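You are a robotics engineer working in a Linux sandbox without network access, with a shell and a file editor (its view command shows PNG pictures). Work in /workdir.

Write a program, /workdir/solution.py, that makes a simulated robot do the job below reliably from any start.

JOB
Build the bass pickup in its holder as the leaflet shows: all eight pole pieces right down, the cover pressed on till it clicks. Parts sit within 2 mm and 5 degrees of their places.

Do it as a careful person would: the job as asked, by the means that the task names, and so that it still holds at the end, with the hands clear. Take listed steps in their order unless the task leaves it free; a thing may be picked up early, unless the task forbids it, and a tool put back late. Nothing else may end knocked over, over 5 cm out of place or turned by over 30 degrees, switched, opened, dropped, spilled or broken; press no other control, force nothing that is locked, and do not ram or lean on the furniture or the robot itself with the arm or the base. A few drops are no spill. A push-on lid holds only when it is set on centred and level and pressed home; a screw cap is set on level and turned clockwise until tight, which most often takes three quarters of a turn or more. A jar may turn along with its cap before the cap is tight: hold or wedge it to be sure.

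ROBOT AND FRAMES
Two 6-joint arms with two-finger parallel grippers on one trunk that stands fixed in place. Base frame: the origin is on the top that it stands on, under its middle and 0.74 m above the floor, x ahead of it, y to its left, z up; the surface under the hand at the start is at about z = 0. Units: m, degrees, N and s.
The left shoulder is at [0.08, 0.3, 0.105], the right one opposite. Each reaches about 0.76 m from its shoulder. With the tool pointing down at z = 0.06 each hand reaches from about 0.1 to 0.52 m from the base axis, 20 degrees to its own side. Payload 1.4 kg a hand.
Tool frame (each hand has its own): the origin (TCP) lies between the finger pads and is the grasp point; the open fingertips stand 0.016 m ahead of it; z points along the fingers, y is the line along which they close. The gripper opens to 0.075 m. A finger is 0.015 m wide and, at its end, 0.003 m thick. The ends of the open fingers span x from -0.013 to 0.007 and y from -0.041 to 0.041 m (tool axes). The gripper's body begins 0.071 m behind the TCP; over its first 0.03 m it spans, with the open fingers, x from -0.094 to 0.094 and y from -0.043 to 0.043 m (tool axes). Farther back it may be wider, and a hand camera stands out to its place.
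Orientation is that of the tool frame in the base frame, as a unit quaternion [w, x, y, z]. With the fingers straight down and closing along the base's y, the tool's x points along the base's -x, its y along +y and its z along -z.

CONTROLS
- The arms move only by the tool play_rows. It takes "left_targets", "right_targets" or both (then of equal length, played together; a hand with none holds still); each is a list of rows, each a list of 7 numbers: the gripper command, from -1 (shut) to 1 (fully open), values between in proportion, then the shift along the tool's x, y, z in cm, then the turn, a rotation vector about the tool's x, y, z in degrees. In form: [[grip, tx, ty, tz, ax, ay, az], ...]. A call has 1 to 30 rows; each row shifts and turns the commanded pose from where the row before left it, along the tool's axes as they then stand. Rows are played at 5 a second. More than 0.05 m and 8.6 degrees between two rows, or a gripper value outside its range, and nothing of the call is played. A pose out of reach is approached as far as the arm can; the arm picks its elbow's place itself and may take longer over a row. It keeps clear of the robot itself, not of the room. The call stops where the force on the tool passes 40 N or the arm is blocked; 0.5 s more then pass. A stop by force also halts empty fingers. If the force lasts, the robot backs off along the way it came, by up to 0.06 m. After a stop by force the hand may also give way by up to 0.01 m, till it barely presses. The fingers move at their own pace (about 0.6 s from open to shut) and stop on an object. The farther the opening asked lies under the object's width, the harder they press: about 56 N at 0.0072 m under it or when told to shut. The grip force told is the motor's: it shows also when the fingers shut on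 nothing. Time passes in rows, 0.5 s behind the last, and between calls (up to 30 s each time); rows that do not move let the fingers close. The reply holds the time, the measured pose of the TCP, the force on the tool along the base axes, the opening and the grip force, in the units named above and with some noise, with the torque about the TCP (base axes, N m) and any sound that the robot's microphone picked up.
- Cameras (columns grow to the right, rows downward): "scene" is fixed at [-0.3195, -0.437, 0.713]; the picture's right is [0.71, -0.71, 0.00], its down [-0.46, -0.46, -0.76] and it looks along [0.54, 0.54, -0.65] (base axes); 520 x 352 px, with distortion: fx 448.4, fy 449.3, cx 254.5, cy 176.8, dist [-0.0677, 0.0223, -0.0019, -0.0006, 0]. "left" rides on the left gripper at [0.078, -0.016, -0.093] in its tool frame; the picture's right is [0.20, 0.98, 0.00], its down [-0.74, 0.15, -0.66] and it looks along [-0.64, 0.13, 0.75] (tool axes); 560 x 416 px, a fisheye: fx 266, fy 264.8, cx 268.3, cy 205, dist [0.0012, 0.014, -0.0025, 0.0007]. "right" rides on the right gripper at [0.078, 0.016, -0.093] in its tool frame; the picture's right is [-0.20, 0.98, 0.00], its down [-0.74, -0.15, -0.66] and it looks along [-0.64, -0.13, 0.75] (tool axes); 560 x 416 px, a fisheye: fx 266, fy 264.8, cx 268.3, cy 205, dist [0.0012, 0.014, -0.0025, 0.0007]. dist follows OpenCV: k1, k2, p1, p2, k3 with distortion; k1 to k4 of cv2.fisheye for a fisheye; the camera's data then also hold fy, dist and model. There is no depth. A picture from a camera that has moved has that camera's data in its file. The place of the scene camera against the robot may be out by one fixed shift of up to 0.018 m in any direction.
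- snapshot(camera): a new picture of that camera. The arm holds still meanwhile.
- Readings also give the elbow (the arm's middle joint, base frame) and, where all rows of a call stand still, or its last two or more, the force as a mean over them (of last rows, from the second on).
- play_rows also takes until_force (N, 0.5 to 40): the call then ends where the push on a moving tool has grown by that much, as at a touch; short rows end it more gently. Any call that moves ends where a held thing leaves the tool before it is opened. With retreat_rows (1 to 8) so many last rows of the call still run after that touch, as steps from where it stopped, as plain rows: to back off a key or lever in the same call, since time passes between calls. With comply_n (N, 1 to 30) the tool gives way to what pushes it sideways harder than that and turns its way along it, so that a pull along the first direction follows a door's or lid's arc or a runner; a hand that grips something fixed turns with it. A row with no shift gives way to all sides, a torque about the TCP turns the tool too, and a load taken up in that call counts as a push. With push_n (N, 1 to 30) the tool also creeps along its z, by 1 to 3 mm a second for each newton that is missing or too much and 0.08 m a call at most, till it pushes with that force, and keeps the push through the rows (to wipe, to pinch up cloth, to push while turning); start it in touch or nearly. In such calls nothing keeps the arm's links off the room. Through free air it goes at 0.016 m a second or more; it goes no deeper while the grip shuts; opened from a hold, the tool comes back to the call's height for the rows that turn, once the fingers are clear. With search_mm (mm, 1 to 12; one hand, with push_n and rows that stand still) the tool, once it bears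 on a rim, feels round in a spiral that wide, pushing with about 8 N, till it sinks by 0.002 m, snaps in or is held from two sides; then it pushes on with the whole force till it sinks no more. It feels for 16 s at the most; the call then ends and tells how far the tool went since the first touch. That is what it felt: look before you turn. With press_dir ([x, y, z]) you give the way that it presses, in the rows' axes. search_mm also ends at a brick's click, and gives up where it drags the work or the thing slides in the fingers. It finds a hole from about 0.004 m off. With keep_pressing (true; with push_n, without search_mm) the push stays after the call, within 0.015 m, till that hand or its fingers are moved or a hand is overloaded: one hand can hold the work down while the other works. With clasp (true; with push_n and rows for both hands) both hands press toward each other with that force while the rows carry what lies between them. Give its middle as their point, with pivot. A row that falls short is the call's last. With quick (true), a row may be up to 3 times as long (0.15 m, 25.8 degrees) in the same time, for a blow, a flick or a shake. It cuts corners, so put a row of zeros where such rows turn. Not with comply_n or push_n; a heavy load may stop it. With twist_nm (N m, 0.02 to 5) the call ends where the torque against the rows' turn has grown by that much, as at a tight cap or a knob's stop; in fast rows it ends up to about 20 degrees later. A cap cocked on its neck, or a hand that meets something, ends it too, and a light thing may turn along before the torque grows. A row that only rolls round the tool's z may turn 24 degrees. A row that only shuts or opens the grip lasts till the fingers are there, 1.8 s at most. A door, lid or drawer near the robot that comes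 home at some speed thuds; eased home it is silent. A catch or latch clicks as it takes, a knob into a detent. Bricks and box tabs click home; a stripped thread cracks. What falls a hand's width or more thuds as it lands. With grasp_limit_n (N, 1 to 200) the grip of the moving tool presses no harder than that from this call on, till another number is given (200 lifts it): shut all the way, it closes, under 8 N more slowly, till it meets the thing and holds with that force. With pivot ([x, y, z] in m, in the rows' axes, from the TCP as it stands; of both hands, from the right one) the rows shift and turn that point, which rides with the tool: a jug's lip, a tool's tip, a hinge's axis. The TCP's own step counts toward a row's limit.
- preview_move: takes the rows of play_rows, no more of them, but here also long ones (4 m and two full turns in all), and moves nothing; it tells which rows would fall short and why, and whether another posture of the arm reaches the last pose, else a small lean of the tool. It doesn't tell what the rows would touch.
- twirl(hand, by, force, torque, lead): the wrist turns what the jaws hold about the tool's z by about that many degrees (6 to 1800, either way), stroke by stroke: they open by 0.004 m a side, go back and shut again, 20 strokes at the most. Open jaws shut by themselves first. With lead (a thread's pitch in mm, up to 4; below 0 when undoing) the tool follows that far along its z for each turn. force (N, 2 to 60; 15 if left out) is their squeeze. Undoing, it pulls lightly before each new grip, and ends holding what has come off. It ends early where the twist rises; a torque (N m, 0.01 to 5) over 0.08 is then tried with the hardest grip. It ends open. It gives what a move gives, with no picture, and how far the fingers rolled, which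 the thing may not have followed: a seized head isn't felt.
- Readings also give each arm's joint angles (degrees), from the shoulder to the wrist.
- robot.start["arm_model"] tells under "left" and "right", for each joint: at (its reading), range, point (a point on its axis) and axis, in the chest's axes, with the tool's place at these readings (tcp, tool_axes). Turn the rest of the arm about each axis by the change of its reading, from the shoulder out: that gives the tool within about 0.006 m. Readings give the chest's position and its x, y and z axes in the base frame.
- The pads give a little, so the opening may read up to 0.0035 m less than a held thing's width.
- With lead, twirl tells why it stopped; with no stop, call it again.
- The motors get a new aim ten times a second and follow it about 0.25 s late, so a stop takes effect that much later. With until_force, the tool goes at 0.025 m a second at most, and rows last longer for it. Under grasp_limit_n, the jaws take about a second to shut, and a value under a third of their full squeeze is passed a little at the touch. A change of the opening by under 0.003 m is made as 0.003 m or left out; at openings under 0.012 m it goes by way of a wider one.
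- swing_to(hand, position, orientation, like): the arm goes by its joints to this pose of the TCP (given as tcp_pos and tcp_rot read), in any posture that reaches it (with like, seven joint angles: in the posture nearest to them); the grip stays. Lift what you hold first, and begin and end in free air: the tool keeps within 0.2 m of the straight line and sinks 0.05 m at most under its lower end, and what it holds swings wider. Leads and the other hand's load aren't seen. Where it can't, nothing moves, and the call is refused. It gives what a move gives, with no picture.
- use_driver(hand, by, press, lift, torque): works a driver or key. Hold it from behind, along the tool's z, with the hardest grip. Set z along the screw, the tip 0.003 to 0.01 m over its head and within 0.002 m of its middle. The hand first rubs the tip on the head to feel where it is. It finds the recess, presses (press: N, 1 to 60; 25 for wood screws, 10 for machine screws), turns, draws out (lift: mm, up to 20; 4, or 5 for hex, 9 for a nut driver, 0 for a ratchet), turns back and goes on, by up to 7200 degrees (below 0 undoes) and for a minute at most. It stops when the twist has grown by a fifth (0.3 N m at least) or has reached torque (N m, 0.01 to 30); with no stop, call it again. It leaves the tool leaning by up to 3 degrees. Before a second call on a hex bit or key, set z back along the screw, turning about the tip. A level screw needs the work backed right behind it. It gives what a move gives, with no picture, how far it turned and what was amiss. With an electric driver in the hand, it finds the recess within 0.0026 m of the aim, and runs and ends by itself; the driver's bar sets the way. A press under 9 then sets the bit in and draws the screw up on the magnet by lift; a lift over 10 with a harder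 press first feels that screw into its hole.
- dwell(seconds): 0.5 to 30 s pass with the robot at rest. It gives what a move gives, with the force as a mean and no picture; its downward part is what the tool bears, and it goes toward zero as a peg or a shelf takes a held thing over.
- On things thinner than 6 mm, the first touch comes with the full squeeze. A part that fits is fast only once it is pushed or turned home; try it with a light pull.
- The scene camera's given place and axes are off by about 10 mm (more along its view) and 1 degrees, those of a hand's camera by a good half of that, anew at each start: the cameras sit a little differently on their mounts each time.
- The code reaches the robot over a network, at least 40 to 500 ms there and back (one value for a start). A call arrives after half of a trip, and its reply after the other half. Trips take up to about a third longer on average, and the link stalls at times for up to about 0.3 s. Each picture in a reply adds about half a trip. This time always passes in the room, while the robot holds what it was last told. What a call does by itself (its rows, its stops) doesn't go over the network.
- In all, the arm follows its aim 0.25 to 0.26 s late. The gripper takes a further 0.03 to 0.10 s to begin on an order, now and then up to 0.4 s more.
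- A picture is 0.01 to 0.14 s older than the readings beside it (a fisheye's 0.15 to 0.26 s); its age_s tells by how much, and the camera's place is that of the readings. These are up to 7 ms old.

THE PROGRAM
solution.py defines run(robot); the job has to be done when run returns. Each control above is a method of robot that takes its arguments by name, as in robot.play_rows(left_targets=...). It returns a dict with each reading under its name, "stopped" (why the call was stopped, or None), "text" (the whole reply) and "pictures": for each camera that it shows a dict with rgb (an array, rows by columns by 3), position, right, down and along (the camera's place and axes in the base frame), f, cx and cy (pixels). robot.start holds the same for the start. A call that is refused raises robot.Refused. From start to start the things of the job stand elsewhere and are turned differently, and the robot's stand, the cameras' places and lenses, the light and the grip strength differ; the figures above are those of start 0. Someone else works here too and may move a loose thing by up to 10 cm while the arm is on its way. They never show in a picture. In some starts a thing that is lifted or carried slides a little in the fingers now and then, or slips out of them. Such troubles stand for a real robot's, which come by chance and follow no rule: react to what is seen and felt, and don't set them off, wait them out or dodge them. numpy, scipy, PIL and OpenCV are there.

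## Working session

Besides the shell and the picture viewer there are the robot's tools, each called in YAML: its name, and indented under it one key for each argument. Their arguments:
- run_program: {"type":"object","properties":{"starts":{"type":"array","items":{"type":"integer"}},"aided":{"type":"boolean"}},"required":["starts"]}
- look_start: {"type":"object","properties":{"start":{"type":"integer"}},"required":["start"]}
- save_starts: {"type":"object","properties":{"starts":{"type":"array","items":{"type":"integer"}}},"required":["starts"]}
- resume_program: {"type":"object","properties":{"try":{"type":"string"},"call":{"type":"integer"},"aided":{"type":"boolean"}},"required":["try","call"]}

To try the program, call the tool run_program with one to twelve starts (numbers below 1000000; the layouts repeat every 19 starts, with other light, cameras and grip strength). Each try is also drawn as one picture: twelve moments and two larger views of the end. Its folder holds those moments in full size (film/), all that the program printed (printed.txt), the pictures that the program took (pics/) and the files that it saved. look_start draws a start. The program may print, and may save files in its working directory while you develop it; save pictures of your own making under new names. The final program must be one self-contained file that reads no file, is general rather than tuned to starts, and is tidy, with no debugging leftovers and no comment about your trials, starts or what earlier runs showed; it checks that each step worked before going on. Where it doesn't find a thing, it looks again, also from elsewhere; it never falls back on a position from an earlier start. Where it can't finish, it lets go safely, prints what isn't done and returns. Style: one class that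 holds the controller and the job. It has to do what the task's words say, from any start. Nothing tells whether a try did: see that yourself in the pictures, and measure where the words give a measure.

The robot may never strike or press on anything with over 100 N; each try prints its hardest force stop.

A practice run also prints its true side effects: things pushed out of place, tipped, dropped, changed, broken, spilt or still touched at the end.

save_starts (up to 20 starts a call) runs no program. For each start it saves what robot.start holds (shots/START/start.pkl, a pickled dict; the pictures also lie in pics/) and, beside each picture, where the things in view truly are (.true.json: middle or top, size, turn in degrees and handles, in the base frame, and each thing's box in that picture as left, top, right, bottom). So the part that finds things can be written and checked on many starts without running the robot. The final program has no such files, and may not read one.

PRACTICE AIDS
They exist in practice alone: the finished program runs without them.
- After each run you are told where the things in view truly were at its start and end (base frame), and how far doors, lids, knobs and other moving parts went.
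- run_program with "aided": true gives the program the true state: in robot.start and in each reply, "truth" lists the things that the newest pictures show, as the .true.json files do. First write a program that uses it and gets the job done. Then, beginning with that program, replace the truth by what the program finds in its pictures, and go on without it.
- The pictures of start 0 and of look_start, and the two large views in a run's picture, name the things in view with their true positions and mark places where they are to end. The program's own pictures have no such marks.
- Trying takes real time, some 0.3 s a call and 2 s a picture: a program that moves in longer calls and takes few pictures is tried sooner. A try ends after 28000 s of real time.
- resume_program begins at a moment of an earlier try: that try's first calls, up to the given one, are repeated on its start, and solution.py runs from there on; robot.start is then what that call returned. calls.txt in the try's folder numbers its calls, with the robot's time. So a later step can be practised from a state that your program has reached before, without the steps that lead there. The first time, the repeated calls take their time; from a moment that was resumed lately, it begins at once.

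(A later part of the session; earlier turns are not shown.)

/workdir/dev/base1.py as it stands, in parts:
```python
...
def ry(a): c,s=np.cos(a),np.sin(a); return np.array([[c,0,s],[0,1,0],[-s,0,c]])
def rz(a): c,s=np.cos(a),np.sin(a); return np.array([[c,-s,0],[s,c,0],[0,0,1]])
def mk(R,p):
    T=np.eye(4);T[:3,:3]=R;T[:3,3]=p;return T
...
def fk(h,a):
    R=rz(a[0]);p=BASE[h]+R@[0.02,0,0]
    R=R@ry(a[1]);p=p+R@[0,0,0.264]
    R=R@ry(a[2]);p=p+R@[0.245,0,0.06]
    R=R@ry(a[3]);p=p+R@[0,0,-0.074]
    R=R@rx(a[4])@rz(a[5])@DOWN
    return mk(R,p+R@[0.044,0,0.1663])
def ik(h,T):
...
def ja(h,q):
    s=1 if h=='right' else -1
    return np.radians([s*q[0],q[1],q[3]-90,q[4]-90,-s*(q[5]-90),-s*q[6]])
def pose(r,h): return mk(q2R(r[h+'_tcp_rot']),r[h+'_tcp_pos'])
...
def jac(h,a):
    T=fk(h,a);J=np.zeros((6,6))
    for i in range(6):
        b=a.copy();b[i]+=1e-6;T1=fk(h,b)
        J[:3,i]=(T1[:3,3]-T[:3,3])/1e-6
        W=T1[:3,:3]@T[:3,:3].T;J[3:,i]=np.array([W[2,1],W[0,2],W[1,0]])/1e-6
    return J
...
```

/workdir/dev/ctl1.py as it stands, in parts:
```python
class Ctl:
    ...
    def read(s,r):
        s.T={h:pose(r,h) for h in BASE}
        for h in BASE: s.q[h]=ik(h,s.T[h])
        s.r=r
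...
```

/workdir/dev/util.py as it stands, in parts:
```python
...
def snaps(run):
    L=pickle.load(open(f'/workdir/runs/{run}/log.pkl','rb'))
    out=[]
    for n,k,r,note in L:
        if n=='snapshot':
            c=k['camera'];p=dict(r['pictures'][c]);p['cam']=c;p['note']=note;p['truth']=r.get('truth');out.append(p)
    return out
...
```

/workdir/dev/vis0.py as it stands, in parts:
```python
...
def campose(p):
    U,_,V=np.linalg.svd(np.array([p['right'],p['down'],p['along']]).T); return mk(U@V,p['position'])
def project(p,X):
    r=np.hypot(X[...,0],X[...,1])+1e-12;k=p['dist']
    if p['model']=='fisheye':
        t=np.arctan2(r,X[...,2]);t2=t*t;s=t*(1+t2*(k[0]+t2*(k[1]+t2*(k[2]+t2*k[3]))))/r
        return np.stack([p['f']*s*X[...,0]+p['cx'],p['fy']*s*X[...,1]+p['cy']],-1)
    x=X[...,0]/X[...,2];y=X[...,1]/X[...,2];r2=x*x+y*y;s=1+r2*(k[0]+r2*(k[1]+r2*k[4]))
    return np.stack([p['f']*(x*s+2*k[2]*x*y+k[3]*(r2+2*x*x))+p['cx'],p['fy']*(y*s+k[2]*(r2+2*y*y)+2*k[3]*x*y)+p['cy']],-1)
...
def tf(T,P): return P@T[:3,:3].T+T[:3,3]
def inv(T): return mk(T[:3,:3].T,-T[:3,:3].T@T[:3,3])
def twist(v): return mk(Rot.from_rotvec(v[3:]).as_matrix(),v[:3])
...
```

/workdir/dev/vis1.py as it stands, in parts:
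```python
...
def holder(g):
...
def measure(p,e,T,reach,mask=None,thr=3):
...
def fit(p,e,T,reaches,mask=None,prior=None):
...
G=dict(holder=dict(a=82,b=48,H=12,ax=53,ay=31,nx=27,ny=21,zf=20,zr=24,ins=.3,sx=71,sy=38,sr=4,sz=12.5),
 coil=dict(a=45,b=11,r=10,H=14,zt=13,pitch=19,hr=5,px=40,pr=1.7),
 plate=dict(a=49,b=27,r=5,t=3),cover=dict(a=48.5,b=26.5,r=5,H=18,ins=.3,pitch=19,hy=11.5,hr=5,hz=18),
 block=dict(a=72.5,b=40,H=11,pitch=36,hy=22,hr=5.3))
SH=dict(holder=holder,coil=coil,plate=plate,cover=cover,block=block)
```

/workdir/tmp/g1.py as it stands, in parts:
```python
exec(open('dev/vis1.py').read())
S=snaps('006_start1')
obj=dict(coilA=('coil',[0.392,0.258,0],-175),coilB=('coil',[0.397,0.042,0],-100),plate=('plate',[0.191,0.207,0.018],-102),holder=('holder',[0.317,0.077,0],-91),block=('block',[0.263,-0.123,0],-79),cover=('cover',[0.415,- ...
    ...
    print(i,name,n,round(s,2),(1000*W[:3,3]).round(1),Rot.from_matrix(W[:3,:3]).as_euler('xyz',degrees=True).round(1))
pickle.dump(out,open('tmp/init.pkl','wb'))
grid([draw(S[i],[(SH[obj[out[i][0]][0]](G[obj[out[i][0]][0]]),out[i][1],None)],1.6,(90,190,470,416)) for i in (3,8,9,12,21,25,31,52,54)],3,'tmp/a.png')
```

View /workdir/tmp/a.png

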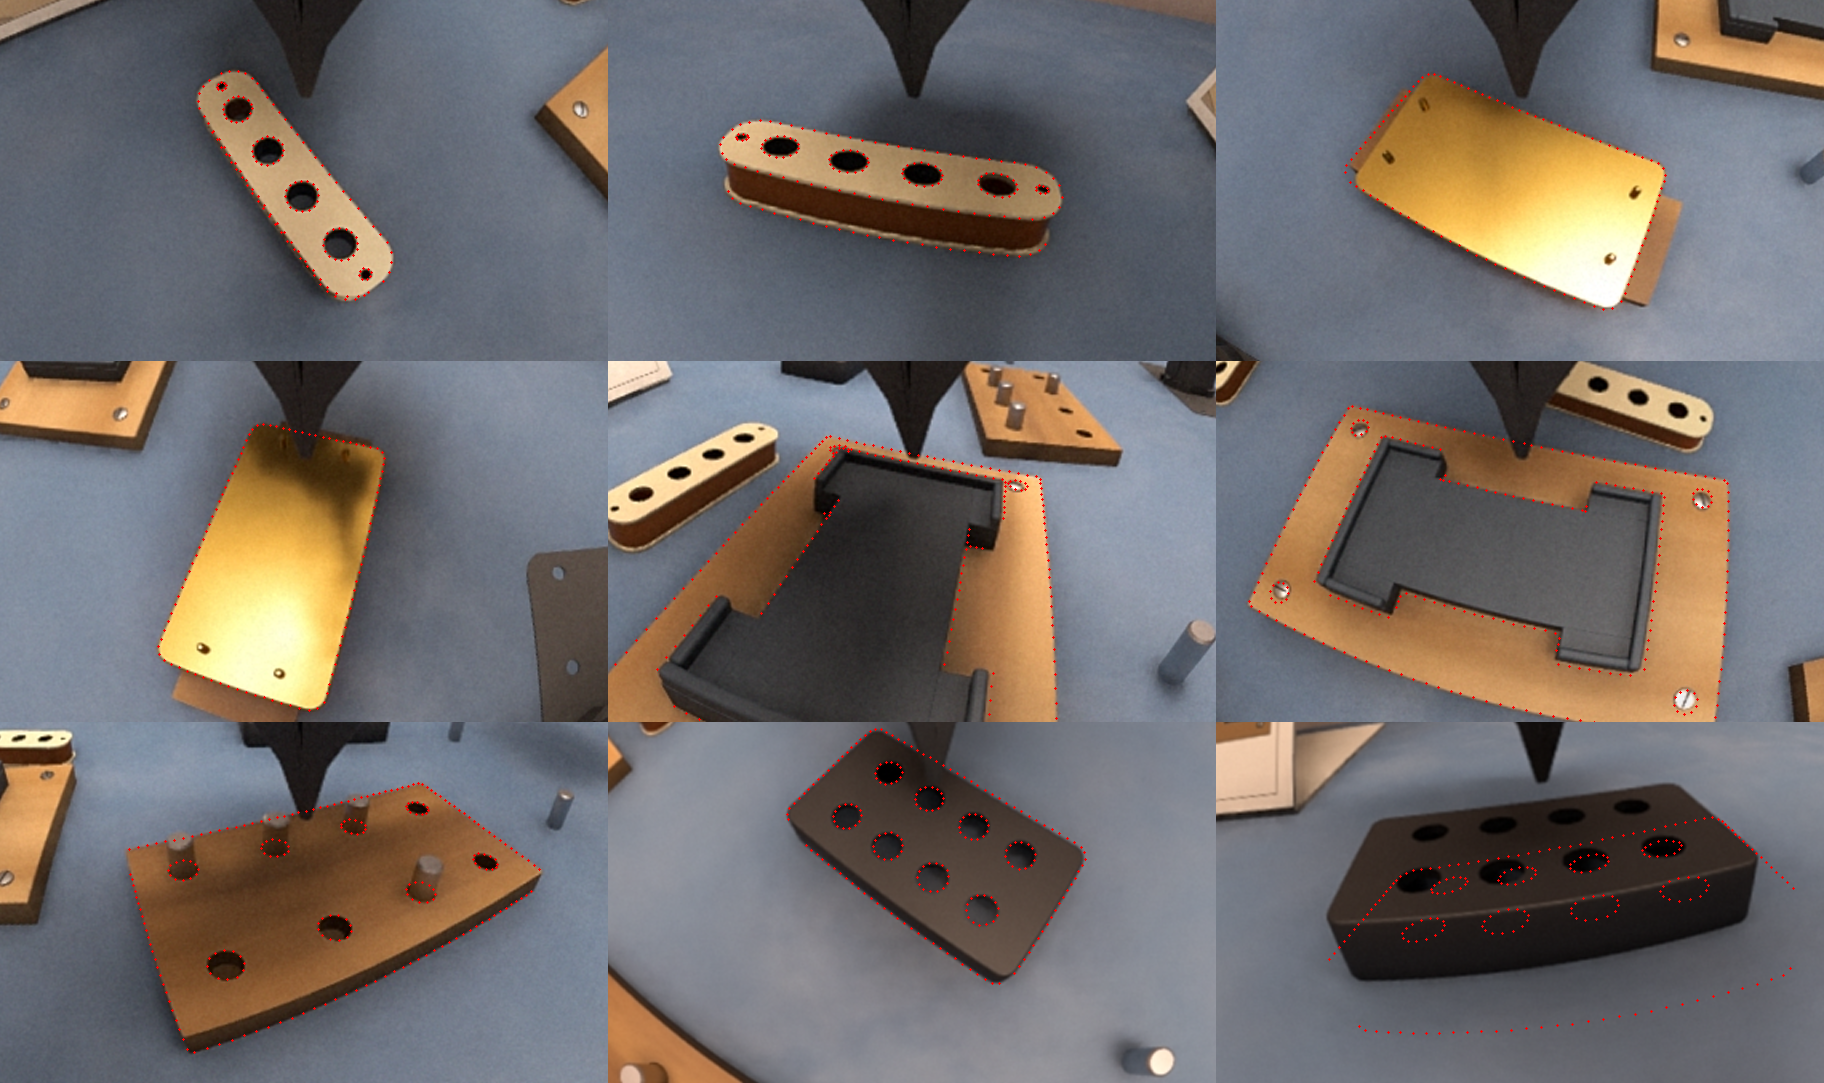

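```bash
cd /workdir; cat > tmp/g2.py <<'EOF'
exec(open('dev/vis1.py').read())
from scipy.sparse import lil_matrix
S=snaps('006_start1');I=pickle.load(open('tmp/init.pkl','rb'))
obj=dict(coilA=('coil',[0.392,0.258,0],-175),coilB=('coil',[0.397,0.042,0],-100),plate=('plate',[0.191,0.207,0.018],-102),holder=('holder',[0.3145,0.0765,0],-90),block=('block',[0.263,-0.123,0],-79),cover=('cover',[0.415,-0.157,0],-92))
O={k:np.array([v[1][0],v[1][1],np.radians(v[2])]) for k,v in obj.items()}
def OT(k,O): return mk(rz(O[k][2]),[O[k][0],O[k][1],obj[k][1][2]])
views=[i for i in I if i not in (54,9,10,56) and (S[i]['cam']=='left' or i in (51,52,53,55,57,58,59,60))]
C={i:I[i][1]@inv(OT(I[i][0],O)) for i in views}   # world->cam
keys=[(k,n) for k in G for n in G[k]]
fixed={('coil','H'),('cover','H'),('block','H')}
keys=[k for k in keys if k not in fixed]
G0={k:dict(v) for k,v in G.items()}
for it,reach in enumerate([5,4,3,2,1.5,1.5]):
    Es={k:SH[k](G[k]) for k in G};M=[]
    for i in views:
        for o,(k,_,_) in obj.items():
            if o=='cover' and i>34 and i<50: continue
            if o=='cover' and i>50 and I[i][0]!='cover': continue
            if I[i][0]=='cover' and i>50 and o!='cover': continue
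            T=C[i]@OT(o,O)
            if np.linalg.norm(T[:3,3])>0.27 or (it<1 and o!=I[i][0]): continue
            idx,m,n=measure(S[i],Es[k],T,reach,I[i][2])
            if len(idx)>25: M.append((i,o,idx,m,n))
    nv=len(views);ol=list(obj)
    def unpack(x):
        g={k:dict(v) for k,v in G.items()}
        for j,(k,n) in enumerate(keys): g[k][n]+=x[j]
        oo={o:O[o]+x[len(keys)+3*j:len(keys)+3*j+3]*[1e-3,1e-3,1e-2] for j,o in enumerate(ol)}
        b=len(keys)+3*len(ol)
        cc={i:twist(x[b+6*j:b+6*j+6]*np.array([1e-3]*3+[1e-2]*3))@C[i] for j,i in enumerate(views)}
        return g,oo,cc
    def res(x,parts=False):
        g,oo,cc=unpack(x);es={k:SH[k](g[k]) for k in g};r=[]
        for i,o,idx,m,n in M: r.append(((project(S[i],tf(cc[i]@OT(o,oo),es[obj[o][0]].P[idx]))-m)*n).sum(1)/0.25)
        if parts: return r,es
        pr=[(g[k][n]-G0[k][n])/(0.05 if (k,n) in [('cover','a'),('plate','a'),('coil','a')] else 3) for k,n in keys]
        for o in ol: pr+=list((oo[o]-[obj[o][1][0],obj[o][1][1],np.radians(obj[o][2])])/(np.array([.0003,.0003,.005])*(30 if o=='holder' else 1)))
        return np.r_[np.concatenate(r),pr]
    n0=len(keys)+3*len(ol);x=np.zeros(n0+6*nv)
    for gn in range(4):
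        r0=res(x);J=np.zeros((len(r0),len(x)))
        for j in range(n0):
            y=x.copy();y[j]+=1e-3;J[:,j]=(res(y)-r0)/1e-3
        vi=np.concatenate([np.full(len(m[2]),views.index(m[0])) for m in M])
        for j in range(6):
            y=x.copy();y[n0+j::6]+=1e-3;d=(res(y)-r0)/1e-3;J[np.arange(len(vi)),n0+6*vi+j]=d[:len(vi)]
        w=np.ones(len(r0));w[:len(vi)]=1/(1+(r0[:len(vi)]/max(reach,1.5))**2)
        x-=np.linalg.solve(J.T@(w[:,None]*J)+1e-3*np.eye(len(x)),J.T@(w*r0))
    r,es=res(x,True);G,O,C=unpack(x)
    print(it,1.48*np.median(abs(np.concatenate(r)))*.25)
for k in G: print(k,{n:round(float(v),2) for n,v in G[k].items()})
for o in O: print(o,O[o][:2],np.degrees(O[o][2]))
st={}
for (i,o,idx,m,n),rr in zip(M,r):
    for t in set(es[obj[o][0]].tag[idx]): st.setdefault((obj[o][0],t),[]).extend(rr[es[obj[o][0]].tag[idx]==t]*.25)
for k in sorted(st): print(k,len(st[k]),np.median(st[k]).round(2),(1.48*np.median(abs(st[k]-np.median(st[k])))).round(2))
pickle.dump((G,O,C),open('tmp/ba.pkl','wb'))
EOF
time python3 tmp/g2.py
```

```text
0 0.18886946505665878
1 0.27352287129369546
2 0.21235179310538135
3 0.2025602299056375
4 0.19509998125718306
5 0.19721075562445775
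holder {'a': 84.25, 'b': 49.55, 'H': 11.6, 'ax': 53.21, 'ay': 30.65, 'nx': 28.03, 'ny': 20.76, 'zf': 21.42, 'zr': 24.85, 'ins': 0.04, 'sx': 72.67, 'sy': 37.9, 'sr': 3.7, 'sz': 11.82}
coil {'a': 44.79, 'b': 11.12, 'r': 9.19, 'H': 14.0, 'zt': 13.15, 'pitch': 18.91, 'hr': 4.67, 'px': 40.32, 'pr': 1.48}
plate {'a': 48.76, 'b': 26.59, 'r': 5.49, 't': 1.87}
cover {'a': 48.35, 'b': 26.14, 'r': 4.94, 'H': 18.0, 'ins': -0.31, 'pitch': 19.13, 'hy': 12.08, 'hr': 5.22, 'hz': 18.25}
block {'a': 72.48, 'b': 39.57, 'H': 11.0, 'pitch': 36.02, 'hy': 21.95, 'hr': 5.27}
coilA [0.392  0.2593] -175.49726189166932
coilB [0.396  0.0435] -100.5492896463918
plate [0.1911 0.2093] -102.01773552433379
holder [0.3112 0.0771] -90.40730497315137
block [ 0.2629 -0.1258] -78.55220193215092
cover [ 0.416  -0.1593] -91.76267245726311
('block', np.str_('bot')) 338 0.11 0.31
('block', np.str_('hole')) 671 0.03 0.42
('block', np.str_('top')) 683 -0.03 0.18
('coil', np.str_('bot')) 488 0.11 0.24
('coil', np.str_('hole')) 1114 0.04 0.2
('coil', np.str_('pin')) 256 -0.01 0.14
('coil', np.str_('top')) 557 0.0 0.13
('coil', np.str_('topn')) 479 -0.04 0.19
('cover', np.str_('bot')) 227 0.02 0.11
('cover', np.str_('hole')) 599 0.03 0.21
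('cover', np.str_('top')) 309 0.01 0.14
('holder', np.str_('bot')) 550 -0.01 0.23
('holder', np.str_('nb1')) 216 0.11 0.14
('holder', np.str_('nb2')) 76 0.14 0.25
('holder', np.str_('nb3')) 208 0.02 0.15
('holder', np.str_('nb4')) 203 0.01 0.18
('holder', np.str_('nt1')) 308 -0.05 0.22
('holder', np.str_('nt2')) 19 -0.25 0.19
('holder', np.str_('nt3')) 297 -0.0 0.25
('holder', np.str_('nt4')) 405 0.01 0.15
('holder', np.str_('screw')) 568 -0.03 0.31
('holder', np.str_('top')) 1413 0.0 0.15
('plate', np.str_('bot')) 314 0.16 0.33
('plate', np.str_('top')) 732 -0.01 0.15
real	0m12.404s
user	0m15.254s
sys	0m0.212s
```

```bash
cd /workdir; python3 - <<'EOF'
s=open('tmp/g2.py').read()
s=s.replace("G0={k:dict(v)","G['left']=dict(f=0,fy=0,cx=0,cy=0,k1=0,k2=0,ca=0);G['right']=dict(G['left'])\nkeys+=[(k,n) for k in ('left','right') for n in G[k]]\nfor p in S: p['nom']=dict(f=p['f'],fy=p['fy'],cx=p['cx'],cy=p['cy'],dist=p['dist'].copy())\ndef lens(p,g):\n    g=g[p['cam']];n=p['nom'];return dict(model='fisheye',f=n['f']+g['f'],fy=n['fy']+g['f']+g['fy'],cx=n['cx']+g['cx'],cy=n['cy']+g['cy'],dist=n['dist']+[g['k1']*.01,g['k2']*.01,0,0])\nG0={k:dict(v)")
s=s.replace("Es={k:SH[k](G[k]) for k in G};M=[]","Es={k:SH[k](G[k]) for k in SH};M=[]\n    for i in views: S[i].update(lens(S[i],G))")
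s=s.replace("es={k:SH[k](g[k]) for k in g}","es={k:SH[k](g[k]) for k in SH}").replace("r.append(((project(S[i],","r.append(((project(lens(S[i],g),")
s=s.replace("else 3) for k,n in keys]","else 3 if k in SH else 10) for k,n in keys]").replace("[5,4,3,2,1.5,1.5]","[5,4,3,2,2,1.5,1.5,1.5]")
open('tmp/g3.py','w').write(s)
EOF
time python3 tmp/g3.py; python3 -c "
import pickle
for s in range(19):
    d=pickle.load(open(f'shots/{s}/start.pkl','rb'));p=d['pictures']['scene'];print(p['f'],p['fy'],p['cx'],p['cy'],p['dist'],p['rgb'].shape)
"
```

```text
0 0.18093619848250805
1 0.2621822810440651
2 0.22876900125290145
3 0.21284118893071333
4 0.20793370214629395
5 0.19686113030944122
6 0.19025906045284652
7 0.1903594964496207
holder {'a': 84.75, 'b': 49.84, 'H': 11.71, 'ax': 53.52, 'ay': 30.83, 'nx': 28.21, 'ny': 20.87, 'zf': 21.64, 'zr': 25.12, 'ins': 0.07, 'sx': 73.12, 'sy': 38.11, 'sr': 3.73, 'sz': 11.95}
coil {'a': 44.99, 'b': 11.22, 'r': 9.12, 'H': 14.0, 'zt': 13.23, 'pitch': 19.02, 'hr': 4.69, 'px': 40.56, 'pr': 1.49}
plate {'a': 48.9, 'b': 26.67, 'r': 5.4, 't': 2.21}
cover {'a': 48.43, 'b': 26.34, 'r': 5.07, 'H': 18.0, 'ins': 0.08, 'pitch': 19.05, 'hy': 12.03, 'hr': 5.2, 'hz': 18.14}
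block {'a': 72.8, 'b': 39.87, 'H': 11.0, 'pitch': 36.18, 'hy': 22.04, 'hr': 5.27}
left {'f': -0.93, 'fy': -0.56, 'cx': 0.72, 'cy': -0.3, 'k1': 0.34, 'k2': -0.2, 'ca': 0.0}
right {'f': -2.35, 'fy': -2.42, 'cx': 2.77, 'cy': 1.93, 'k1': 1.37, 'k2': -0.75, 'ca': 0.0}
coilA [0.392  0.2588] -175.2106383141417
coilB [0.3973 0.0419] -100.23560410256458
plate [0.1903 0.2076] -101.73516900264633
holder [0.3118 0.0752] -90.1114320017726
block [ 0.2627 -0.123 ] -78.89098886031236
cover [ 0.4157 -0.1583] -92.30258981795187
('block', np.str_('bot')) 425 0.04 0.19
('block', np.str_('hole')) 793 0.02 0.39
('block', np.str_('top')) 775 -0.02 0.13
('coil', np.str_('bot')) 495 0.07 0.21
('coil', np.str_('hole')) 1142 0.05 0.2
('coil', np.str_('pin')) 272 -0.01 0.14
('coil', np.str_('top')) 568 0.01 0.11
('coil', np.str_('topn')) 487 -0.03 0.17
('cover', np.str_('bot')) 225 0.03 0.1
('cover', np.str_('hole')) 598 0.02 0.22
('cover', np.str_('top')) 311 0.02 0.15
('holder', np.str_('bot')) 656 -0.01 0.24
('holder', np.str_('nb1')) 233 0.11 0.16
('holder', np.str_('nb2')) 79 0.14 0.27
('holder', np.str_('nb3')) 221 0.04 0.15
('holder', np.str_('nb4')) 275 0.02 0.17
('holder', np.str_('nt1')) 323 -0.05 0.22
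('holder', np.str_('nt2')) 19 -0.26 0.11
('holder', np.str_('nt3')) 317 -0.02 0.23
('holder', np.str_('nt4')) 412 0.02 0.17
('holder', np.str_('screw')) 645 -0.03 0.32
('holder', np.str_('top')) 1470 0.01 0.16
('plate', np.str_('bot')) 312 0.2 0.36
('plate', np.str_('top')) 729 -0.02 0.15
448.4 449.3 254.5 176.8 [-0.0677  0.0223 -0.0019 -0.0006  0.    ] (352, 520, 3)
408.1 409.0 254.5 176.8 [-0.0677  0.0223 -0.0019 -0.0006  0.    ] (352, 520, 3)
401.4 402.2 254.5 176.8 [-0.0677  0.0223 -0.0019 -0.0006  0.    ] (352, 520, 3)
448.4 449.3 254.5 176.8 [-0.0677  0.0223 -0.0019 -0.0006  0.    ] (352, 520, 3)
422.1 423.0 254.5 176.8 [-0.0677  0.0223 -0.0019 -0.0006  0.    ] (352, 520, 3)
366.0 366.8 254.5 176.8 [-0.0677  0.0223 -0.0019 -0.0006  0.    ] (352, 520, 3)
448.4 449.3 254.5 176.8 [-0.0677  0.0223 -0.0019 -0.0006  0.    ] (352, 520, 3)
421.3 422.1 254.5 176.8 [-0.0677  0.0223 -0.0019 -0.0006  0.    ] (352, 520, 3)
386.9 387.7 254.5 176.8 [-0.0677  0.0223 -0.0019 -0.0006  0.    ] (352, 520, 3)
397.9 398.7 254.5 176.8 [-0.0677  0.0223 -0.0019 -0.0006  0.    ] (352, 520, 3)
448.4 449.3 254.5 176.8 [-0.0677  0.0223 -0.0019 -0.0006  0.    ] (352, 520, 3)
385.5 386.3 254.5 176.8 [-0.0677  0.0223 -0.0019 -0.0006  0.    ] (352, 520, 3)
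448.4 449.3 254.5 176.8 [-0.0677  0.0223 -0.0019 -0.0006  0.    ] (352, 520, 3)
427.4 428.3 254.5 176.8 [-0.0677  0.0223 -0.0019 -0.0006  0.    ] (352, 520, 3)
448.4 449.3 254.5 176.8 [-0.0677  0.0223 -0.0019 -0.0006  0.    ] (352, 520, 3)
383.5 384.3 254.5 176.8 [-0.0677  0.0223 -0.0019 -0.0006  0.    ] (352, 520, 3)
432.6 433.5 254.5 176.8 [-0.0677  0.0223 -0.0019 -0.0006  0.    ] (352, 520, 3)
429.3 430.2 254.5 176.8 [-0.0677  0.0223 -0.0019 -0.0006  0.    ] (352, 520, 3)
404.4 405.2 254.5 176.8 [-0.0677  0.0223 -0.0019 -0.0006  0.    ] (352, 520, 3)
real	0m22.679s
user	0m26.530s
sys	0m0.244s
```

```bash
cd /workdir; cat > tmp/g4.py <<'EOF'
exec(open('dev/vis1.py').read())
S=snaps('006_start1');I=pickle.load(open('tmp/init.pkl','rb'));G,O,C=pickle.load(open('tmp/ba.pkl','rb'))
e=holder(G['holder']);H=mk(rz(O['holder'][2]),[*O['holder'][:2],0])
# chromatic aberration: nest/wood edges per channel; plus edge profile
rows=[]
for i in list(range(19,30)):
    p=S[i];T=C[i]@H;T,_,_=fit(p,e,T,[2,1.5],I[i][2]);ms=[]
    for ch in range(3):
        e2=holder(G['holder']);e2.w=np.tile(-np.eye(3)[ch],(len(e.P),1));idx,m,n=measure(p,e2,T,1.5,I[i][2],2)
        ms.append({j:(a,b) for j,a,b in zip(idx,m,n) if e.tag[j][0]=='n'})
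    for j in ms[0]:
        if j in ms[1] and j in ms[2]:
            m,n=ms[1][j];rad=(m-[p['cx'],p['cy']])@n
            rows.append([rad,(ms[0][j][0]-m)@n,(ms[2][j][0]-m)@n])
rows=np.array(rows);print(len(rows),np.polyfit(rows[:,0],rows[:,1],1),np.polyfit(rows[:,0],rows[:,2],1))
for i,tag,k in ((25,'nb1','holder'),(4,'top','coil'),(4,'hole','coil')):
    p=S[i];e=SH[k](G[k]);T,_,_=fit(p,e,I[i][1],[3,2,1.5],I[i][2]);idx,m,n=measure(p,e,T,1.5,I[i][2]);sel=e.tag[idx]==tag
    s=np.arange(-5,5.1,1);g=(m[sel,None]+s[None,:,None]*n[sel,None]).astype(np.float32)
    print(tag);print(cv2.remap(p['f32'],g[...,0],g[...,1],cv2.INTER_CUBIC).mean(0).T.round(0))
EOF
python3 tmp/g4.py; for g in 1.6 2.2; do sed "s|^S=snaps('006_start1');|S=snaps('006_start1')\nfor p in S: p['f32']=(200*(p['rgb']/200.)**$g/$g*1.5).astype(np.float32)\n|; s|tmp/ba.pkl|tmp/ba$g.pkl|" tmp/g3.py > tmp/g5.py; python3 tmp/g5.py | sed -n 8,21p; done
```

```text
936 [ 0.0001 -0.0492] [-0.0001  0.0541]
nb1
[[ 92.  95.  86.  52.  40.  76. 135. 148. 146. 148. 150.]
 [ 91.  94.  83.  46.  28.  54. 103. 110. 105. 106. 108.]
 [ 92.  95.  84.  44.  20.  35.  73.  74.  68.  68.  69.]]
top
[[186. 185. 185. 186. 176. 123.  68.  58.  60.  61.  62.]
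 [155. 154. 154. 156. 151. 107.  63.  59.  63.  64.  65.]
 [115. 114. 114. 118. 120.  90.  59.  63.  69.  71.  72.]]
hole
[[ 14.  17.  19.  17.  32.  98. 171. 185. 182. 181. 181.]
 [  9.  12.  14.  11.  22.  80. 145. 155. 151. 150. 150.]
 [  8.  11.  13.   9.  12.  59. 113. 117. 111. 110. 110.]]
7 0.17924358809614316
holder {'a': 84.24, 'b': 49.51, 'H': 11.87, 'ax': 53.46, 'ay': 30.85, 'nx': 27.93, 'ny': 20.94, 'zf': 21.68, 'zr': 25.09, 'ins': 0.02, 'sx': 72.67, 'sy': 37.87, 'sr': 4.0, 'sz': 12.1}
coil {'a': 44.79, 'b': 11.07, 'r': 9.13, 'H': 14.0, 'zt': 13.38, 'pitch': 18.94, 'hr': 4.82, 'px': 40.38, 'pr': 1.61}
plate {'a': 48.72, 'b': 26.52, 'r': 5.07, 't': 2.4}
cover {'a': 48.55, 'b': 26.57, 'r': 5.26, 'H': 18.0, 'ins': 0.32, 'pitch': 18.99, 'hy': 12.0, 'hr': 5.3, 'hz': 18.16}
block {'a': 65.64, 'b': 35.81, 'H': 11.0, 'pitch': 32.66, 'hy': 19.89, 'hr': 4.85}
left {'f': 0.62, 'fy': -0.28, 'cx': -0.56, 'cy': 0.4, 'k1': 0.22, 'k2': -0.01, 'ca': 0.0}
right {'f': -3.52, 'fy': -3.71, 'cx': 3.22, 'cy': 5.23, 'k1': 2.68, 'k2': -1.57, 'ca': 0.0}
coilA [0.3923 0.259 ] -174.99879753835415
coilB [0.3976 0.0434] -100.12853539455615
plate [0.1911 0.2075] -101.43182196008914
holder [0.3123 0.0764] -89.95557014205816
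block [ 0.2621 -0.1255] -78.48450845382614
cover [ 0.4149 -0.1574] -92.39047000430443
7 0.19013942116479796
holder {'a': 84.08, 'b': 49.4, 'H': 12.08, 'ax': 53.47, 'ay': 30.87, 'nx': 27.84, 'ny': 21.0, 'zf': 21.9, 'zr': 25.35, 'ins': -0.01, 'sx': 72.53, 'sy': 37.79, 'sr': 4.17, 'sz': 12.32}
coil {'a': 44.73, 'b': 11.03, 'r': 9.14, 'H': 14.0, 'zt': 13.54, 'pitch': 18.93, 'hr': 4.91, 'px': 40.34, 'pr': 1.69}
plate {'a': 48.74, 'b': 26.48, 'r': 4.83, 't': 2.64}
cover {'a': 48.61, 'b': 26.67, 'r': 5.35, 'H': 18.0, 'ins': 0.42, 'pitch': 18.94, 'hy': 11.97, 'hr': 5.37, 'hz': 18.12}
block {'a': 64.6, 'b': 35.2, 'H': 11.0, 'pitch': 32.1, 'hy': 19.49, 'hr': 4.82}
left {'f': 1.13, 'fy': -0.22, 'cx': -1.6, 'cy': 1.11, 'k1': 0.43, 'k2': -0.12, 'ca': 0.0}
right {'f': -5.91, 'fy': -3.97, 'cx': 3.23, 'cy': 0.36, 'k1': 2.43, 'k2': -1.73, 'ca': 0.0}
coilA [0.3923 0.2587] -174.9624148350585
coilB [0.3977 0.0435] -100.09798906874074
plate [0.1912 0.2072] -101.31245562688922
holder [0.3124 0.0764] -89.92977359711945
block [ 0.2623 -0.1253] -78.37729274182081
cover [ 0.4145 -0.157 ] -92.55928376178109
```

```bash
cd /workdir; cat >> dev/vis1.py <<'EOF'
G=dict(holder=dict(a=84.3,b=49.5,H=12,ax=53.55,ay=30.9,nx=27.9,ny=21,zf=21.9,zr=25.35,ins=0,sx=72.7,sy=37.9,sr=4.15,sz=12.3),
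 coil=dict(a=44.85,b=11.05,r=9.15,H=14,zt=13.5,pitch=19,hr=4.92,px=40.45,pr=1.7),
 plate=dict(a=48.85,b=26.55,r=4.9,t=2.6),cover=dict(a=48.6,b=26.65,r=5.3,H=18,ins=.4,pitch=19,hy=12,hr=5.37,hz=18.1),
 block=dict(a=72.5,b=39.8,H=11,pitch=36,hy=22,hr=5.4))
def lin(S):
    for p in S: p['f32']=(200*(p['rgb']/200.)**2.2/2.2*1.5).astype(np.float32)
    return S
XN={}
for h,s in (('left',1),('right',-1)):
    al=np.array([-0.6434,0.1337*s,0.7538]);al/=np.linalg.norm(al);ri=np.cross(al,[0,0,-1.]);ri/=np.linalg.norm(ri)
    if ri[1]<0: ri=-ri
    XN[h]=mk(np.array([ri,np.cross(al,ri),al]).T,[0.0778,-0.016*s,-0.0933])
EOF
cat > tmp/h1.py <<'EOF'
exec(open('dev/vis1.py').read())
print(XN['left'])
L=pickle.load(open('runs/004_start1/log.pkl','rb'))
e=holder(G['holder']);H=mk(rz(np.radians(-90)),[0.3124,0.0764,0]);first=None
for n,k,r,T in L:
    if n!='snapshot': last=(r,T);continue
    p=lin([dict(r['pictures']['left'],cam='left')])[0]
    Tr=campose(p)@inv(XN['left'])
    if first is None:
        T0=inv(campose(p))@mk(rz(np.radians(-91)),[0.318,0.077,0.001])
        Tc,n_,s=fit(p,e,T0,[14,10,7,5,4,3,2,1.5],None,T0);first=campose(p)@Tc
    Tc,n_,s=fit(p,e,inv(campose(p))@first,[5,4,3,2,1.5,1.5])
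    Tt=H@inv(Tc)@inv(XN['left'])
    print(n_,round(s,2),np.degrees(ik('left',last[1])-ik('left',Tr)).round(1),'true-read mm',(1000*(Tt[:3,3]-Tr[:3,3])).round(2),'deg',Rot.from_matrix(Tt[:3,:3]@Tr[:3,:3].T).as_rotvec(degrees=True).round(2),'joint',np.degrees(ik('left',Tt)-ik('left',Tr)).round(2),(1000*(Tr[:3,3]-pose(last[0],'left')[:3,3])).round(1))
EOF
python3 tmp/h1.py
```

```text
[[ 0.2035 -0.738  -0.6434  0.0778]
 [ 0.9791  0.1534  0.1337 -0.016 ]
 [ 0.     -0.6571  0.7538 -0.0933]
 [ 0.      0.      0.      1.    ]]
242 0.16 [ 0.2 -1.9  1.1 -1.5  0.8 -0.7] true-read mm [-6.23 -0.77  2.37] deg [-0.3   1.41  1.18] joint [-0.11 -0.1  -0.39  1.19 -1.31  1.22] [ 0.2  0.3 -0.2]
243 0.15 [ 0.2 -1.8  1.  -1.5  0.8 -0.8] true-read mm [-6.11 -0.74  2.41] deg [-0.3   1.47  1.16] joint [-0.07 -0.06 -0.47  1.25 -1.34  1.18] [ 0.1  0.3 -0.2]
254 0.16 [ 0.5 -1.   0.8  0.   0.8  0.8] true-read mm [-5.68 -1.7   2.43] deg [-0.56  1.28  1.09] joint [-0.11 -0.13 -0.44  1.03 -1.39  1.12] [ 0.3  0.4 -0.5]
253 0.17 [ 0.4 -0.2  0.8  0.9  0.8  0.8] true-read mm [-4.88 -2.78  2.27] deg [-0.82  1.05  1.17] joint [-0.11 -0.14 -0.47  0.77 -1.44  1.17] [-0.   0.2 -0.4]
251 0.18 [ 0.2 -0.2  0.2  0.4  0.1 -0. ] true-read mm [-4.4  -2.37  2.18] deg [-0.72  1.03  1.32] joint [-0.02 -0.04 -0.56  0.85 -1.38  1.2 ] [ 0.1  0.1 -0.1]
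259 0.17 [-0.4 -1.  -0.5 -0.9 -0.9 -0.9] true-read mm [-4.26  0.18  2.26] deg [-0.34  1.07  1.63] joint [ 0.21 -0.1  -0.39  1.04 -1.15  1.31] [ 0.4  0.2 -0. ]
252 0.17 [-0.3 -1.6 -0.6 -1.7 -1.1 -1. ] true-read mm [-4.32  1.17  2.16] deg [-0.16  1.19  1.56] joint [ 0.26 -0.1  -0.34  1.14 -1.08  1.23] [ 0.1 -0.  -0.1]
244 0.17 [-0.4 -1.8 -0.9 -1.5 -0.9 -0.8] true-read mm [-4.54  1.67  2.17] deg [-0.1   1.23  1.44] joint [ 0.23 -0.18 -0.23  1.14 -1.01  1.19] [ 0.1  0.3 -0.3]
223 0.14 [-0.4 -1.6 -1.  -1.3 -0.9 -0.7] true-read mm [-4.83  2.53  1.88] deg [-0.04  1.26  1.31] joint [ 0.23 -0.33  0.02  1.06 -0.93  1.12] [ 0.2 -0.2  0. ]
205 0.17 [-0.2 -1.4 -0.7 -0.8 -0.1  0.2] true-read mm [-5.14  1.75  2.17] deg [-0.07  1.25  1.15] joint [ 0.09 -0.3  -0.1   1.1  -0.93  1.11] [0.1 0.4 0. ]
207 0.15 [ 0.4 -0.6  0.2  0.6  0.9  0.8] true-read mm [-6.21 -0.19  2.48] deg [-0.4   1.37  0.83] joint [-0.1  -0.32 -0.18  1.05 -1.24  1.  ] [ 0.2  0.2 -0.2]
220 0.14 [0.4 0.1 0.9 1.1 0.8 0.8] true-read mm [-5.66 -1.01  2.58] deg [-0.68  1.18  0.88] joint [-0.09 -0.41 -0.12  0.79 -1.3   1.01] [ 0.4  0.3 -0.1]
247 0.14 [0.6 0.8 1.  0.9 1.  0.8] true-read mm [-5.29 -1.81  2.77] deg [-0.78  1.11  1.03] joint [-0.09 -0.31 -0.33  0.82 -1.36  1.11] [ 0.2 -0.1 -0.2]
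249 0.16 [0.5 1.1 1.1 0.8 0.8 0.7] true-read mm [-4.72 -2.68  2.4 ] deg [-0.87  1.03  1.1 ] joint [-0.09 -0.17 -0.48  0.75 -1.41  1.11] [-0.1  0.2  0. ]
246 0.15 [0.2 0.7 0.6 0.4 0.1 0.1] true-read mm [-4.59 -2.17  2.51] deg [-0.77  1.02  1.32] joint [-0.02 -0.15 -0.51  0.86 -1.38  1.23] [ 0.3  0.  -0.4]
263 0.18 [-0.3 -0.  -0.2 -0.9 -0.9 -0.7] true-read mm [-4.09  0.42  2.53] deg [-0.38  1.1   1.61] joint [ 0.26 -0.13 -0.44  1.09 -1.16  1.27] [ 0.2  0.1 -0.2]
261 0.16 [-0.5 -0.8 -0.7 -1.4 -1.  -0.9] true-read mm [-4.46  1.33  2.58] deg [-0.21  1.21  1.52] joint [ 0.26 -0.18 -0.33  1.19 -1.09  1.19] [ 0.2 -0.1 -0.2]
```

```bash
cd /workdir; cat > tmp/h2.py <<'EOF'
exec(open('dev/vis1.py').read())
S=lin(snaps('006_start1'));I=pickle.load(open('tmp/init.pkl','rb'));_,O,C=pickle.load(open('tmp/ba.pkl','rb'))
Z=dict(coilA=('coil',0),coilB=('coil',0),plate=('plate',.018),holder=('holder',0),block=('block',0),cover=('cover',0))
Es={k:SH[k](G[k]) for k in SH}
views=[i for i in C if S[i]['cam']=='left'];h='left'
def OT(k,o): return mk(rz(o[2]),[o[0],o[1],Z[k][1]])
M=[]
for i in views:
    for o,(k,z) in Z.items():
        T=C[i]@OT(o,O[o])
        if np.linalg.norm(T[:3,3])>0.27 or (o=='cover' and i>34): continue
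        idx,m,n=measure(S[i],Es[k],T,2,I[i][2])
        if len(idx)>40: M.append((i,o,idx,m,n))
ol=list(Z)
Q={i:ik(h,campose(S[i])@inv(XN[h])) for i in views}
SG={i:np.clip((S[i]['note'][2]-Q[i])/np.radians([0.3,.8,.6,.8,.6,.5]),-1,1) for i in views}
def grav(a):
    T=fk(h,a);J=jac(h,a);com=T[:3,:3]@[-0.044,0,-0.13]
    t=J[2]*1.0+np.cross(com,[0,0,1.])@J[3:]
    t[1]+=-1.5*0.13*np.sin(a[1])*1;return t*10
TG={i:grav(Q[i]) for i in views}
def solve(use,verbose=False):
    names=[('off',6,2),('X',6,1),('back',6,.3),('grav',6,.3),('base',6,1),('scale',6,1),('len',4,3)]
    n0=3*len(ol);sl={};b=n0
    for k,n,s in names: sl[k]=slice(b,b+n);b+=n
    def cam(x,i):
        g=lambda k:x[sl[k]]*(k in use)
        a=Q[i]+np.radians(g('off')-g('back')*SG[i]+g('grav')*TG[i]+g('scale')*(Q[i]-[0,0.3,0,-.3,0,0]))
        l=g('len')*1e-3
        T=fk(h,a);T[:3,3]+=rz(a[0])@(ry(a[1])@[0,0,l[0]]+ry(a[1]+a[2])@[l[1],0,0]+ry(a[1]+a[2]+a[3])@[l[2],l[3],0])
        return twist(g('base')*np.array([1e-3]*3+[.01]*3))@T@twist(g('X')*np.array([3e-3]*3+[.01]*3))@XN[h]
    def res(x):
        oo={o:O[o]+x[3*j:3*j+3]*[1e-3,1e-3,1e-2] for j,o in enumerate(ol)}
        cc={i:inv(cam(x,i)) for i in views}
        r=[((project(S[i],tf(cc[i]@OT(o,oo[o]),Es[Z[o][0]].P[idx]))-m)*n).sum(1) for i,o,idx,m,n in M]
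        return np.r_[np.concatenate(r),x[:n0]/2,np.concatenate([x[sl[k]]/s for k,n,s in names])]
    o=least_squares(res,np.zeros(b),loss='soft_l1',max_nfev=30);x=o.x
    N=sum(len(m[2]) for m in M);print(use,'rms px',np.sqrt(np.mean(o.fun[:N]**2)).round(2))
    for k in use: print('    ',k,x[sl[k]].round(2))
    if verbose:
        print(x[:n0].round(1))
        for i in views:
            D=cam(x,i);E_=inv(C[i]);a=D@inv(XN[h]);b_=E_@inv(XN[h])
            print(i,(1000*(a[:3,3]-b_[:3,3])).round(1),Rot.from_matrix(a[:3,:3]@b_[:3,:3].T).as_rotvec(degrees=True).round(2))
solve(['off','X']);solve(['off','X','back']);solve(['off','X','back','grav']);solve(['off','X','back','grav','base']);solve(['off','X','back','grav','scale']);solve(['off','X','back','grav','len']);solve(['off','X','back','grav','base','scale','len'])
EOF
time python3 tmp/h2.py
```

```text
['off', 'X'] rms px 1.96
     off [ 0.83  0.45  0.56 -0.35 -1.76  0.53]
     X [-0.76 -1.3  -2.76  0.16 -0.    0.04]
['off', 'X', 'back'] rms px 1.35
     off [ 0.83  0.56  0.14 -0.28 -1.9   0.6 ]
     X [-0.92 -1.24 -2.4   0.1   0.63  0.03]
     back [0.19 0.1  0.04 0.19 0.1  0.04]
['off', 'X', 'back', 'grav'] rms px 0.95
     off [ 0.79 -1.3  -0.21 -0.28 -1.72  0.59]
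     X [-1.   -1.16 -1.38  0.6   0.66  0.03]
     back [0.17 0.07 0.01 0.1  0.1  0.07]
     grav [-0.   -0.21 -0.39 -0.52 -1.82  0.  ]
['off', 'X', 'back', 'grav', 'base'] rms px 0.6
     off [ 0.92  0.25  0.32  0.31 -1.91  0.61]
     X [-0.82 -1.11 -1.82  0.76  0.21  0.03]
     back [0.19 0.08 0.03 0.14 0.11 0.09]
     grav [ 0.   -0.13  0.19 -0.99 -1.1   0.  ]
     base [ 0.3   0.66 -6.36 -0.12 -2.59 -0.35]
['off', 'X', 'back', 'grav', 'scale'] rms px 0.91
     off [ 0.82 -4.11  2.26 -0.41 -1.7   0.58]
     X [-0.98 -1.17 -1.6   0.56  0.66  0.03]
     back [0.17 0.06 0.02 0.12 0.1  0.08]
     grav [ 0.   -0.91  0.51 -1.9   2.   -0.  ]
     scale [ 0.05 -2.87  0.22  0.86 -1.09  0.08]
['off', 'X', 'back', 'grav', 'len'] rms px 0.91
     off [ 0.98 -1.19 -0.33 -0.28 -1.59  0.51]
     X [-0.93 -1.12 -1.06  0.67  0.44  0.04]
     back [0.16 0.08 0.02 0.13 0.1  0.09]
     grav [ 0.   -0.21 -0.4  -0.5  -2.62 -0.  ]
     len [ 1.16 -0.58 -0.39 -1.95]
['off', 'X', 'back', 'grav', 'base', 'scale', 'len'] rms px 0.58
     off [ 1.04  0.67  1.36 -0.02 -1.92  0.6 ]
     X [-0.81 -1.09 -1.66  0.75  0.05  0.03]
     back [0.18 0.08 0.03 0.15 0.11 0.09]
     grav [ 0.    0.02  0.41 -1.14  0.57 -0.  ]
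     base [ 0.36  0.62 -7.7  -0.05 -2.47 -0.54]
     scale [ 0.06  0.01 -0.68 -0.3  -0.72  0.01]
     len [ 3.33  1.08 -2.1  -0.  ]
real	0m41.894s
user	0m58.156s
sys	0m0.353s
```

```bash
cd /workdir; cat >> dev/base1.py <<'EOF'
def joints(r,h):
    a=ja(h,r[h+'_joint angles']);J=jac(h,a)[:3];d=np.array(r[h+'_tcp_pos'])-fk(h,a)[:3,3]
    S=np.radians(0.035)**2
    return a+S*J.T@np.linalg.solve(S*J@J.T+np.eye(3)*0.0001**2,d)
EOF
cat > tmp/k5.py <<'EOF'
exec(open('dev/base1.py').read())
L=pickle.load(open('runs/004_start1/log.pkl','rb'))
h='left';a0=ik(h,L[0][3]);D=[]
for n,k,r,T in L:
    if n=='snapshot': continue
    a=joints(r,h);ac=ik(h,T);D.append(np.array(r[h+'_tcp_pos'])-fk(h,ja(h,r[h+'_joint angles']))[:3,3])
    if 20<r['time_s']<90: print(np.degrees(ac-a0)[0].round(1),np.degrees(a-a0).round(2),np.degrees(ac-a).round(2))
print(np.mean(D,0)*1000,np.std(D,0)*1000)
R=[r for n,k,r,T in L if n!='snapshot']
print(np.std(np.diff([r['right_tcp_pos'] for r in R],axis=0),0)/1.41*1000,[r['left_gripper_width'] for r in R][:10])
L=pickle.load(open('runs/006_start1/log.pkl','rb'))
print([(r['left_gripper_width'],r['left_grasp_force']) for n,k,r,T in L[:12] if n=='play_rows'],[(k['right_targets'][-1][0],r['right_gripper_width']) for n,k,r,T in L if n=='play_rows' and 'right_targets' in k][:12])
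EOF
python3 tmp/k5.py
```

```text
1.6 [1.13 1.68 0.89 2.2  2.41 2.47] [ 0.47 -0.08  0.71  1.    0.79  0.73]
1.8 [1.2  1.73 1.05 2.22 2.69 2.78] [0.6  0.07 0.75 1.38 0.91 0.82]
2.0 [1.44 1.71 1.45 2.74 3.11 3.28] [0.56 0.29 0.55 1.26 0.89 0.72]
1.8 [1.43 1.71 1.45 2.74 3.11 3.28] [0.37 0.09 0.35 0.86 0.49 0.32]
1.6 [1.45 1.72 1.44 2.73 3.01 3.27] [ 0.15 -0.12  0.16  0.47  0.19 -0.07]
1.4 [1.39 1.66 1.46 2.61 2.98 3.18] [ 0.01 -0.26 -0.06  0.19 -0.18 -0.38]
1.2 [1.23 1.66 1.45 2.6  2.9  3.07] [-0.03 -0.46 -0.25 -0.2  -0.5  -0.67]
1.0 [1.18 1.62 1.47 2.45 2.83 2.97] [-0.18 -0.62 -0.47 -0.45 -0.83 -0.97]
0.8 [1.14 1.63 1.43 2.4  2.51 2.57] [-0.34 -0.83 -0.63 -0.8  -0.91 -0.97]
0.6 [1.   1.6  1.34 2.43 2.09 1.98] [-0.4  -1.   -0.74 -1.23 -0.89 -0.78]
0.4 [0.75 1.6  1.31 2.11 1.82 1.67] [-0.35 -1.2  -0.91 -1.31 -1.02 -0.87]
0.2 [0.61 1.54 0.97 2.04 1.19 1.58] [-0.41 -1.34 -0.77 -1.64 -0.79 -1.18]
-0.0 [0.31 1.52 0.77 1.54 1.09 1.08] [-0.31 -1.52 -0.77 -1.54 -1.09 -1.08]
-0.2 [0.12 1.53 0.66 0.83 0.6  0.48] [-0.32 -1.73 -0.86 -1.23 -1.   -0.88]
-0.4 [-0.15  1.23  0.65  0.32  0.21 -0.03] [-0.25 -1.63 -1.05 -1.12 -1.01 -0.77]
-0.6 [-0.28  1.03  0.52 -0.   -0.3  -0.13] [-0.32 -1.63 -1.12 -1.2  -0.9  -1.07]
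-0.8 [-0.46  0.84  0.23 -0.2  -0.69 -0.73] [-0.34 -1.64 -1.03 -1.4  -0.91 -0.87]
-1.0 [-0.71  0.78  0.11 -0.48 -1.21 -1.22] [-0.29 -1.78 -1.11 -1.52 -0.79 -0.78]
-1.2 [-1.    0.5  -0.37 -0.97 -1.51 -1.42] [-0.2  -1.7  -0.83 -1.43 -0.89 -0.98]
-1.4 [-1.01  0.19 -0.37 -1.57 -1.91 -2.12] [-0.39 -1.59 -1.03 -1.23 -0.89 -0.68]
-1.6 [-1.21 -0.1  -0.39 -2.   -2.31 -2.42] [-0.39 -1.5  -1.21 -1.2  -0.89 -0.78]
-1.8 [-1.39 -0.28 -0.54 -2.37 -2.81 -2.82] [-0.41 -1.52 -1.26 -1.23 -0.79 -0.78]
-2.0 [-1.5  -0.25 -0.82 -2.47 -3.21 -3.32] [-0.5  -1.75 -1.18 -1.53 -0.79 -0.68]
-1.8 [-1.5  -0.25 -0.83 -2.48 -3.21 -3.32] [-0.3  -1.55 -0.97 -1.12 -0.39 -0.28]
-1.6 [-1.44 -0.27 -0.85 -2.47 -3.18 -3.33] [-0.16 -1.33 -0.75 -0.73 -0.02  0.13]
-1.4 [-1.39 -0.31 -0.87 -2.47 -3.   -3.22] [-0.01 -1.09 -0.53 -0.33  0.2   0.42]
-1.2 [-1.3  -0.3  -0.89 -2.4  -3.01 -3.12] [ 0.1  -0.9  -0.31 -0.    0.61  0.72]
-1.0 [-1.19 -0.33 -0.86 -2.45 -2.9  -2.72] [ 0.19 -0.67 -0.14  0.45  0.9   0.72]
-0.8 [-1.18 -0.3  -0.85 -2.35 -2.5  -2.32] [ 0.38 -0.5   0.05  0.75  0.9   0.72]
-0.6 [-1.08 -0.29 -0.83 -2.24 -2.1  -2.02] [ 0.48 -0.31  0.23  1.04  0.9   0.82]
-0.4 [-0.89 -0.27 -0.82 -2.25 -1.71 -1.52] [ 0.49 -0.13  0.42  1.45  0.91  0.72]
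-0.2 [-0.78 -0.27 -0.78 -1.6  -1.1  -1.13] [0.58 0.07 0.58 1.2  0.7  0.73]
-0.0 [-0.43 -0.27 -0.74 -1.27 -0.82 -0.72] [0.43 0.27 0.74 1.27 0.82 0.72]
0.2 [-0.35 -0.24 -0.74 -0.59 -0.49 -0.43] [0.55 0.44 0.94 0.99 0.89 0.83]
0.4 [-0.17 -0.2  -0.39 -0.2  -0.09  0.07] [0.57 0.6  0.79 1.   0.89 0.73]
0.6 [-0.07 -0.18 -0.08 -0.    0.41  0.37] [0.67 0.78 0.68 1.2  0.79 0.83]
0.8 [ 0.23 -0.19 -0.04  0.55  0.61  0.88] [0.57 0.99 0.84 1.05 0.99 0.72]
1.0 [ 0.34 -0.1   0.33  0.92  1.11  1.28] [0.66 1.1  0.67 1.08 0.89 0.72]
1.2 [0.81 0.15 0.36 1.22 1.29 1.58] [0.39 1.05 0.84 1.18 1.11 0.82]
1.4 [0.84 0.36 0.47 2.01 1.91 1.97] [0.56 1.04 0.93 0.79 0.89 0.83]
1.6 [1.07 0.45 0.55 2.31 2.32 2.47] [0.53 1.15 1.05 0.89 0.88 0.73]
1.8 [1.33 0.5  0.9  2.31 2.61 2.87] [0.47 1.3  0.9  1.29 0.99 0.73]
2.0 [1.42 0.62 1.11 2.59 3.2  3.17] [0.58 1.38 0.89 1.41 0.8  0.83]
1.8 [1.44 0.73 1.09 2.76 3.11 3.18] [0.36 1.07 0.71 0.84 0.49 0.42]
1.6 [1.4  0.7  1.13 2.73 3.09 3.18] [0.2  0.9  0.47 0.47 0.11 0.02]
1.4 [1.36 0.71 1.14 2.63 3.02 3.07] [ 0.04  0.69  0.26  0.17 -0.22 -0.27]
[ 0.0526 -0.0272  0.055 ] [0.1985 0.1884 0.232 ]
[0.0077 0.0173 0.0077] [0.075, 0.075, 0.075, 0.075, 0.075, 0.075, 0.075, 0.075, 0.075, 0.075]
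[(0.038, 0.1), (0.0, 45.2), (0.0, 45.1), (0.0, 45.1), (0.0, 45.3)] [(1, 0.075), (1, 0.075), (1, 0.075), (-0.7, 0.0113), (-0.7, 0.0113), (-0.7, 0.0113), (-0.7, 0.0113), (1, 0.075), (1, 0.075), (1, 0.075), (1, 0.075), (1, 0.075)]
```

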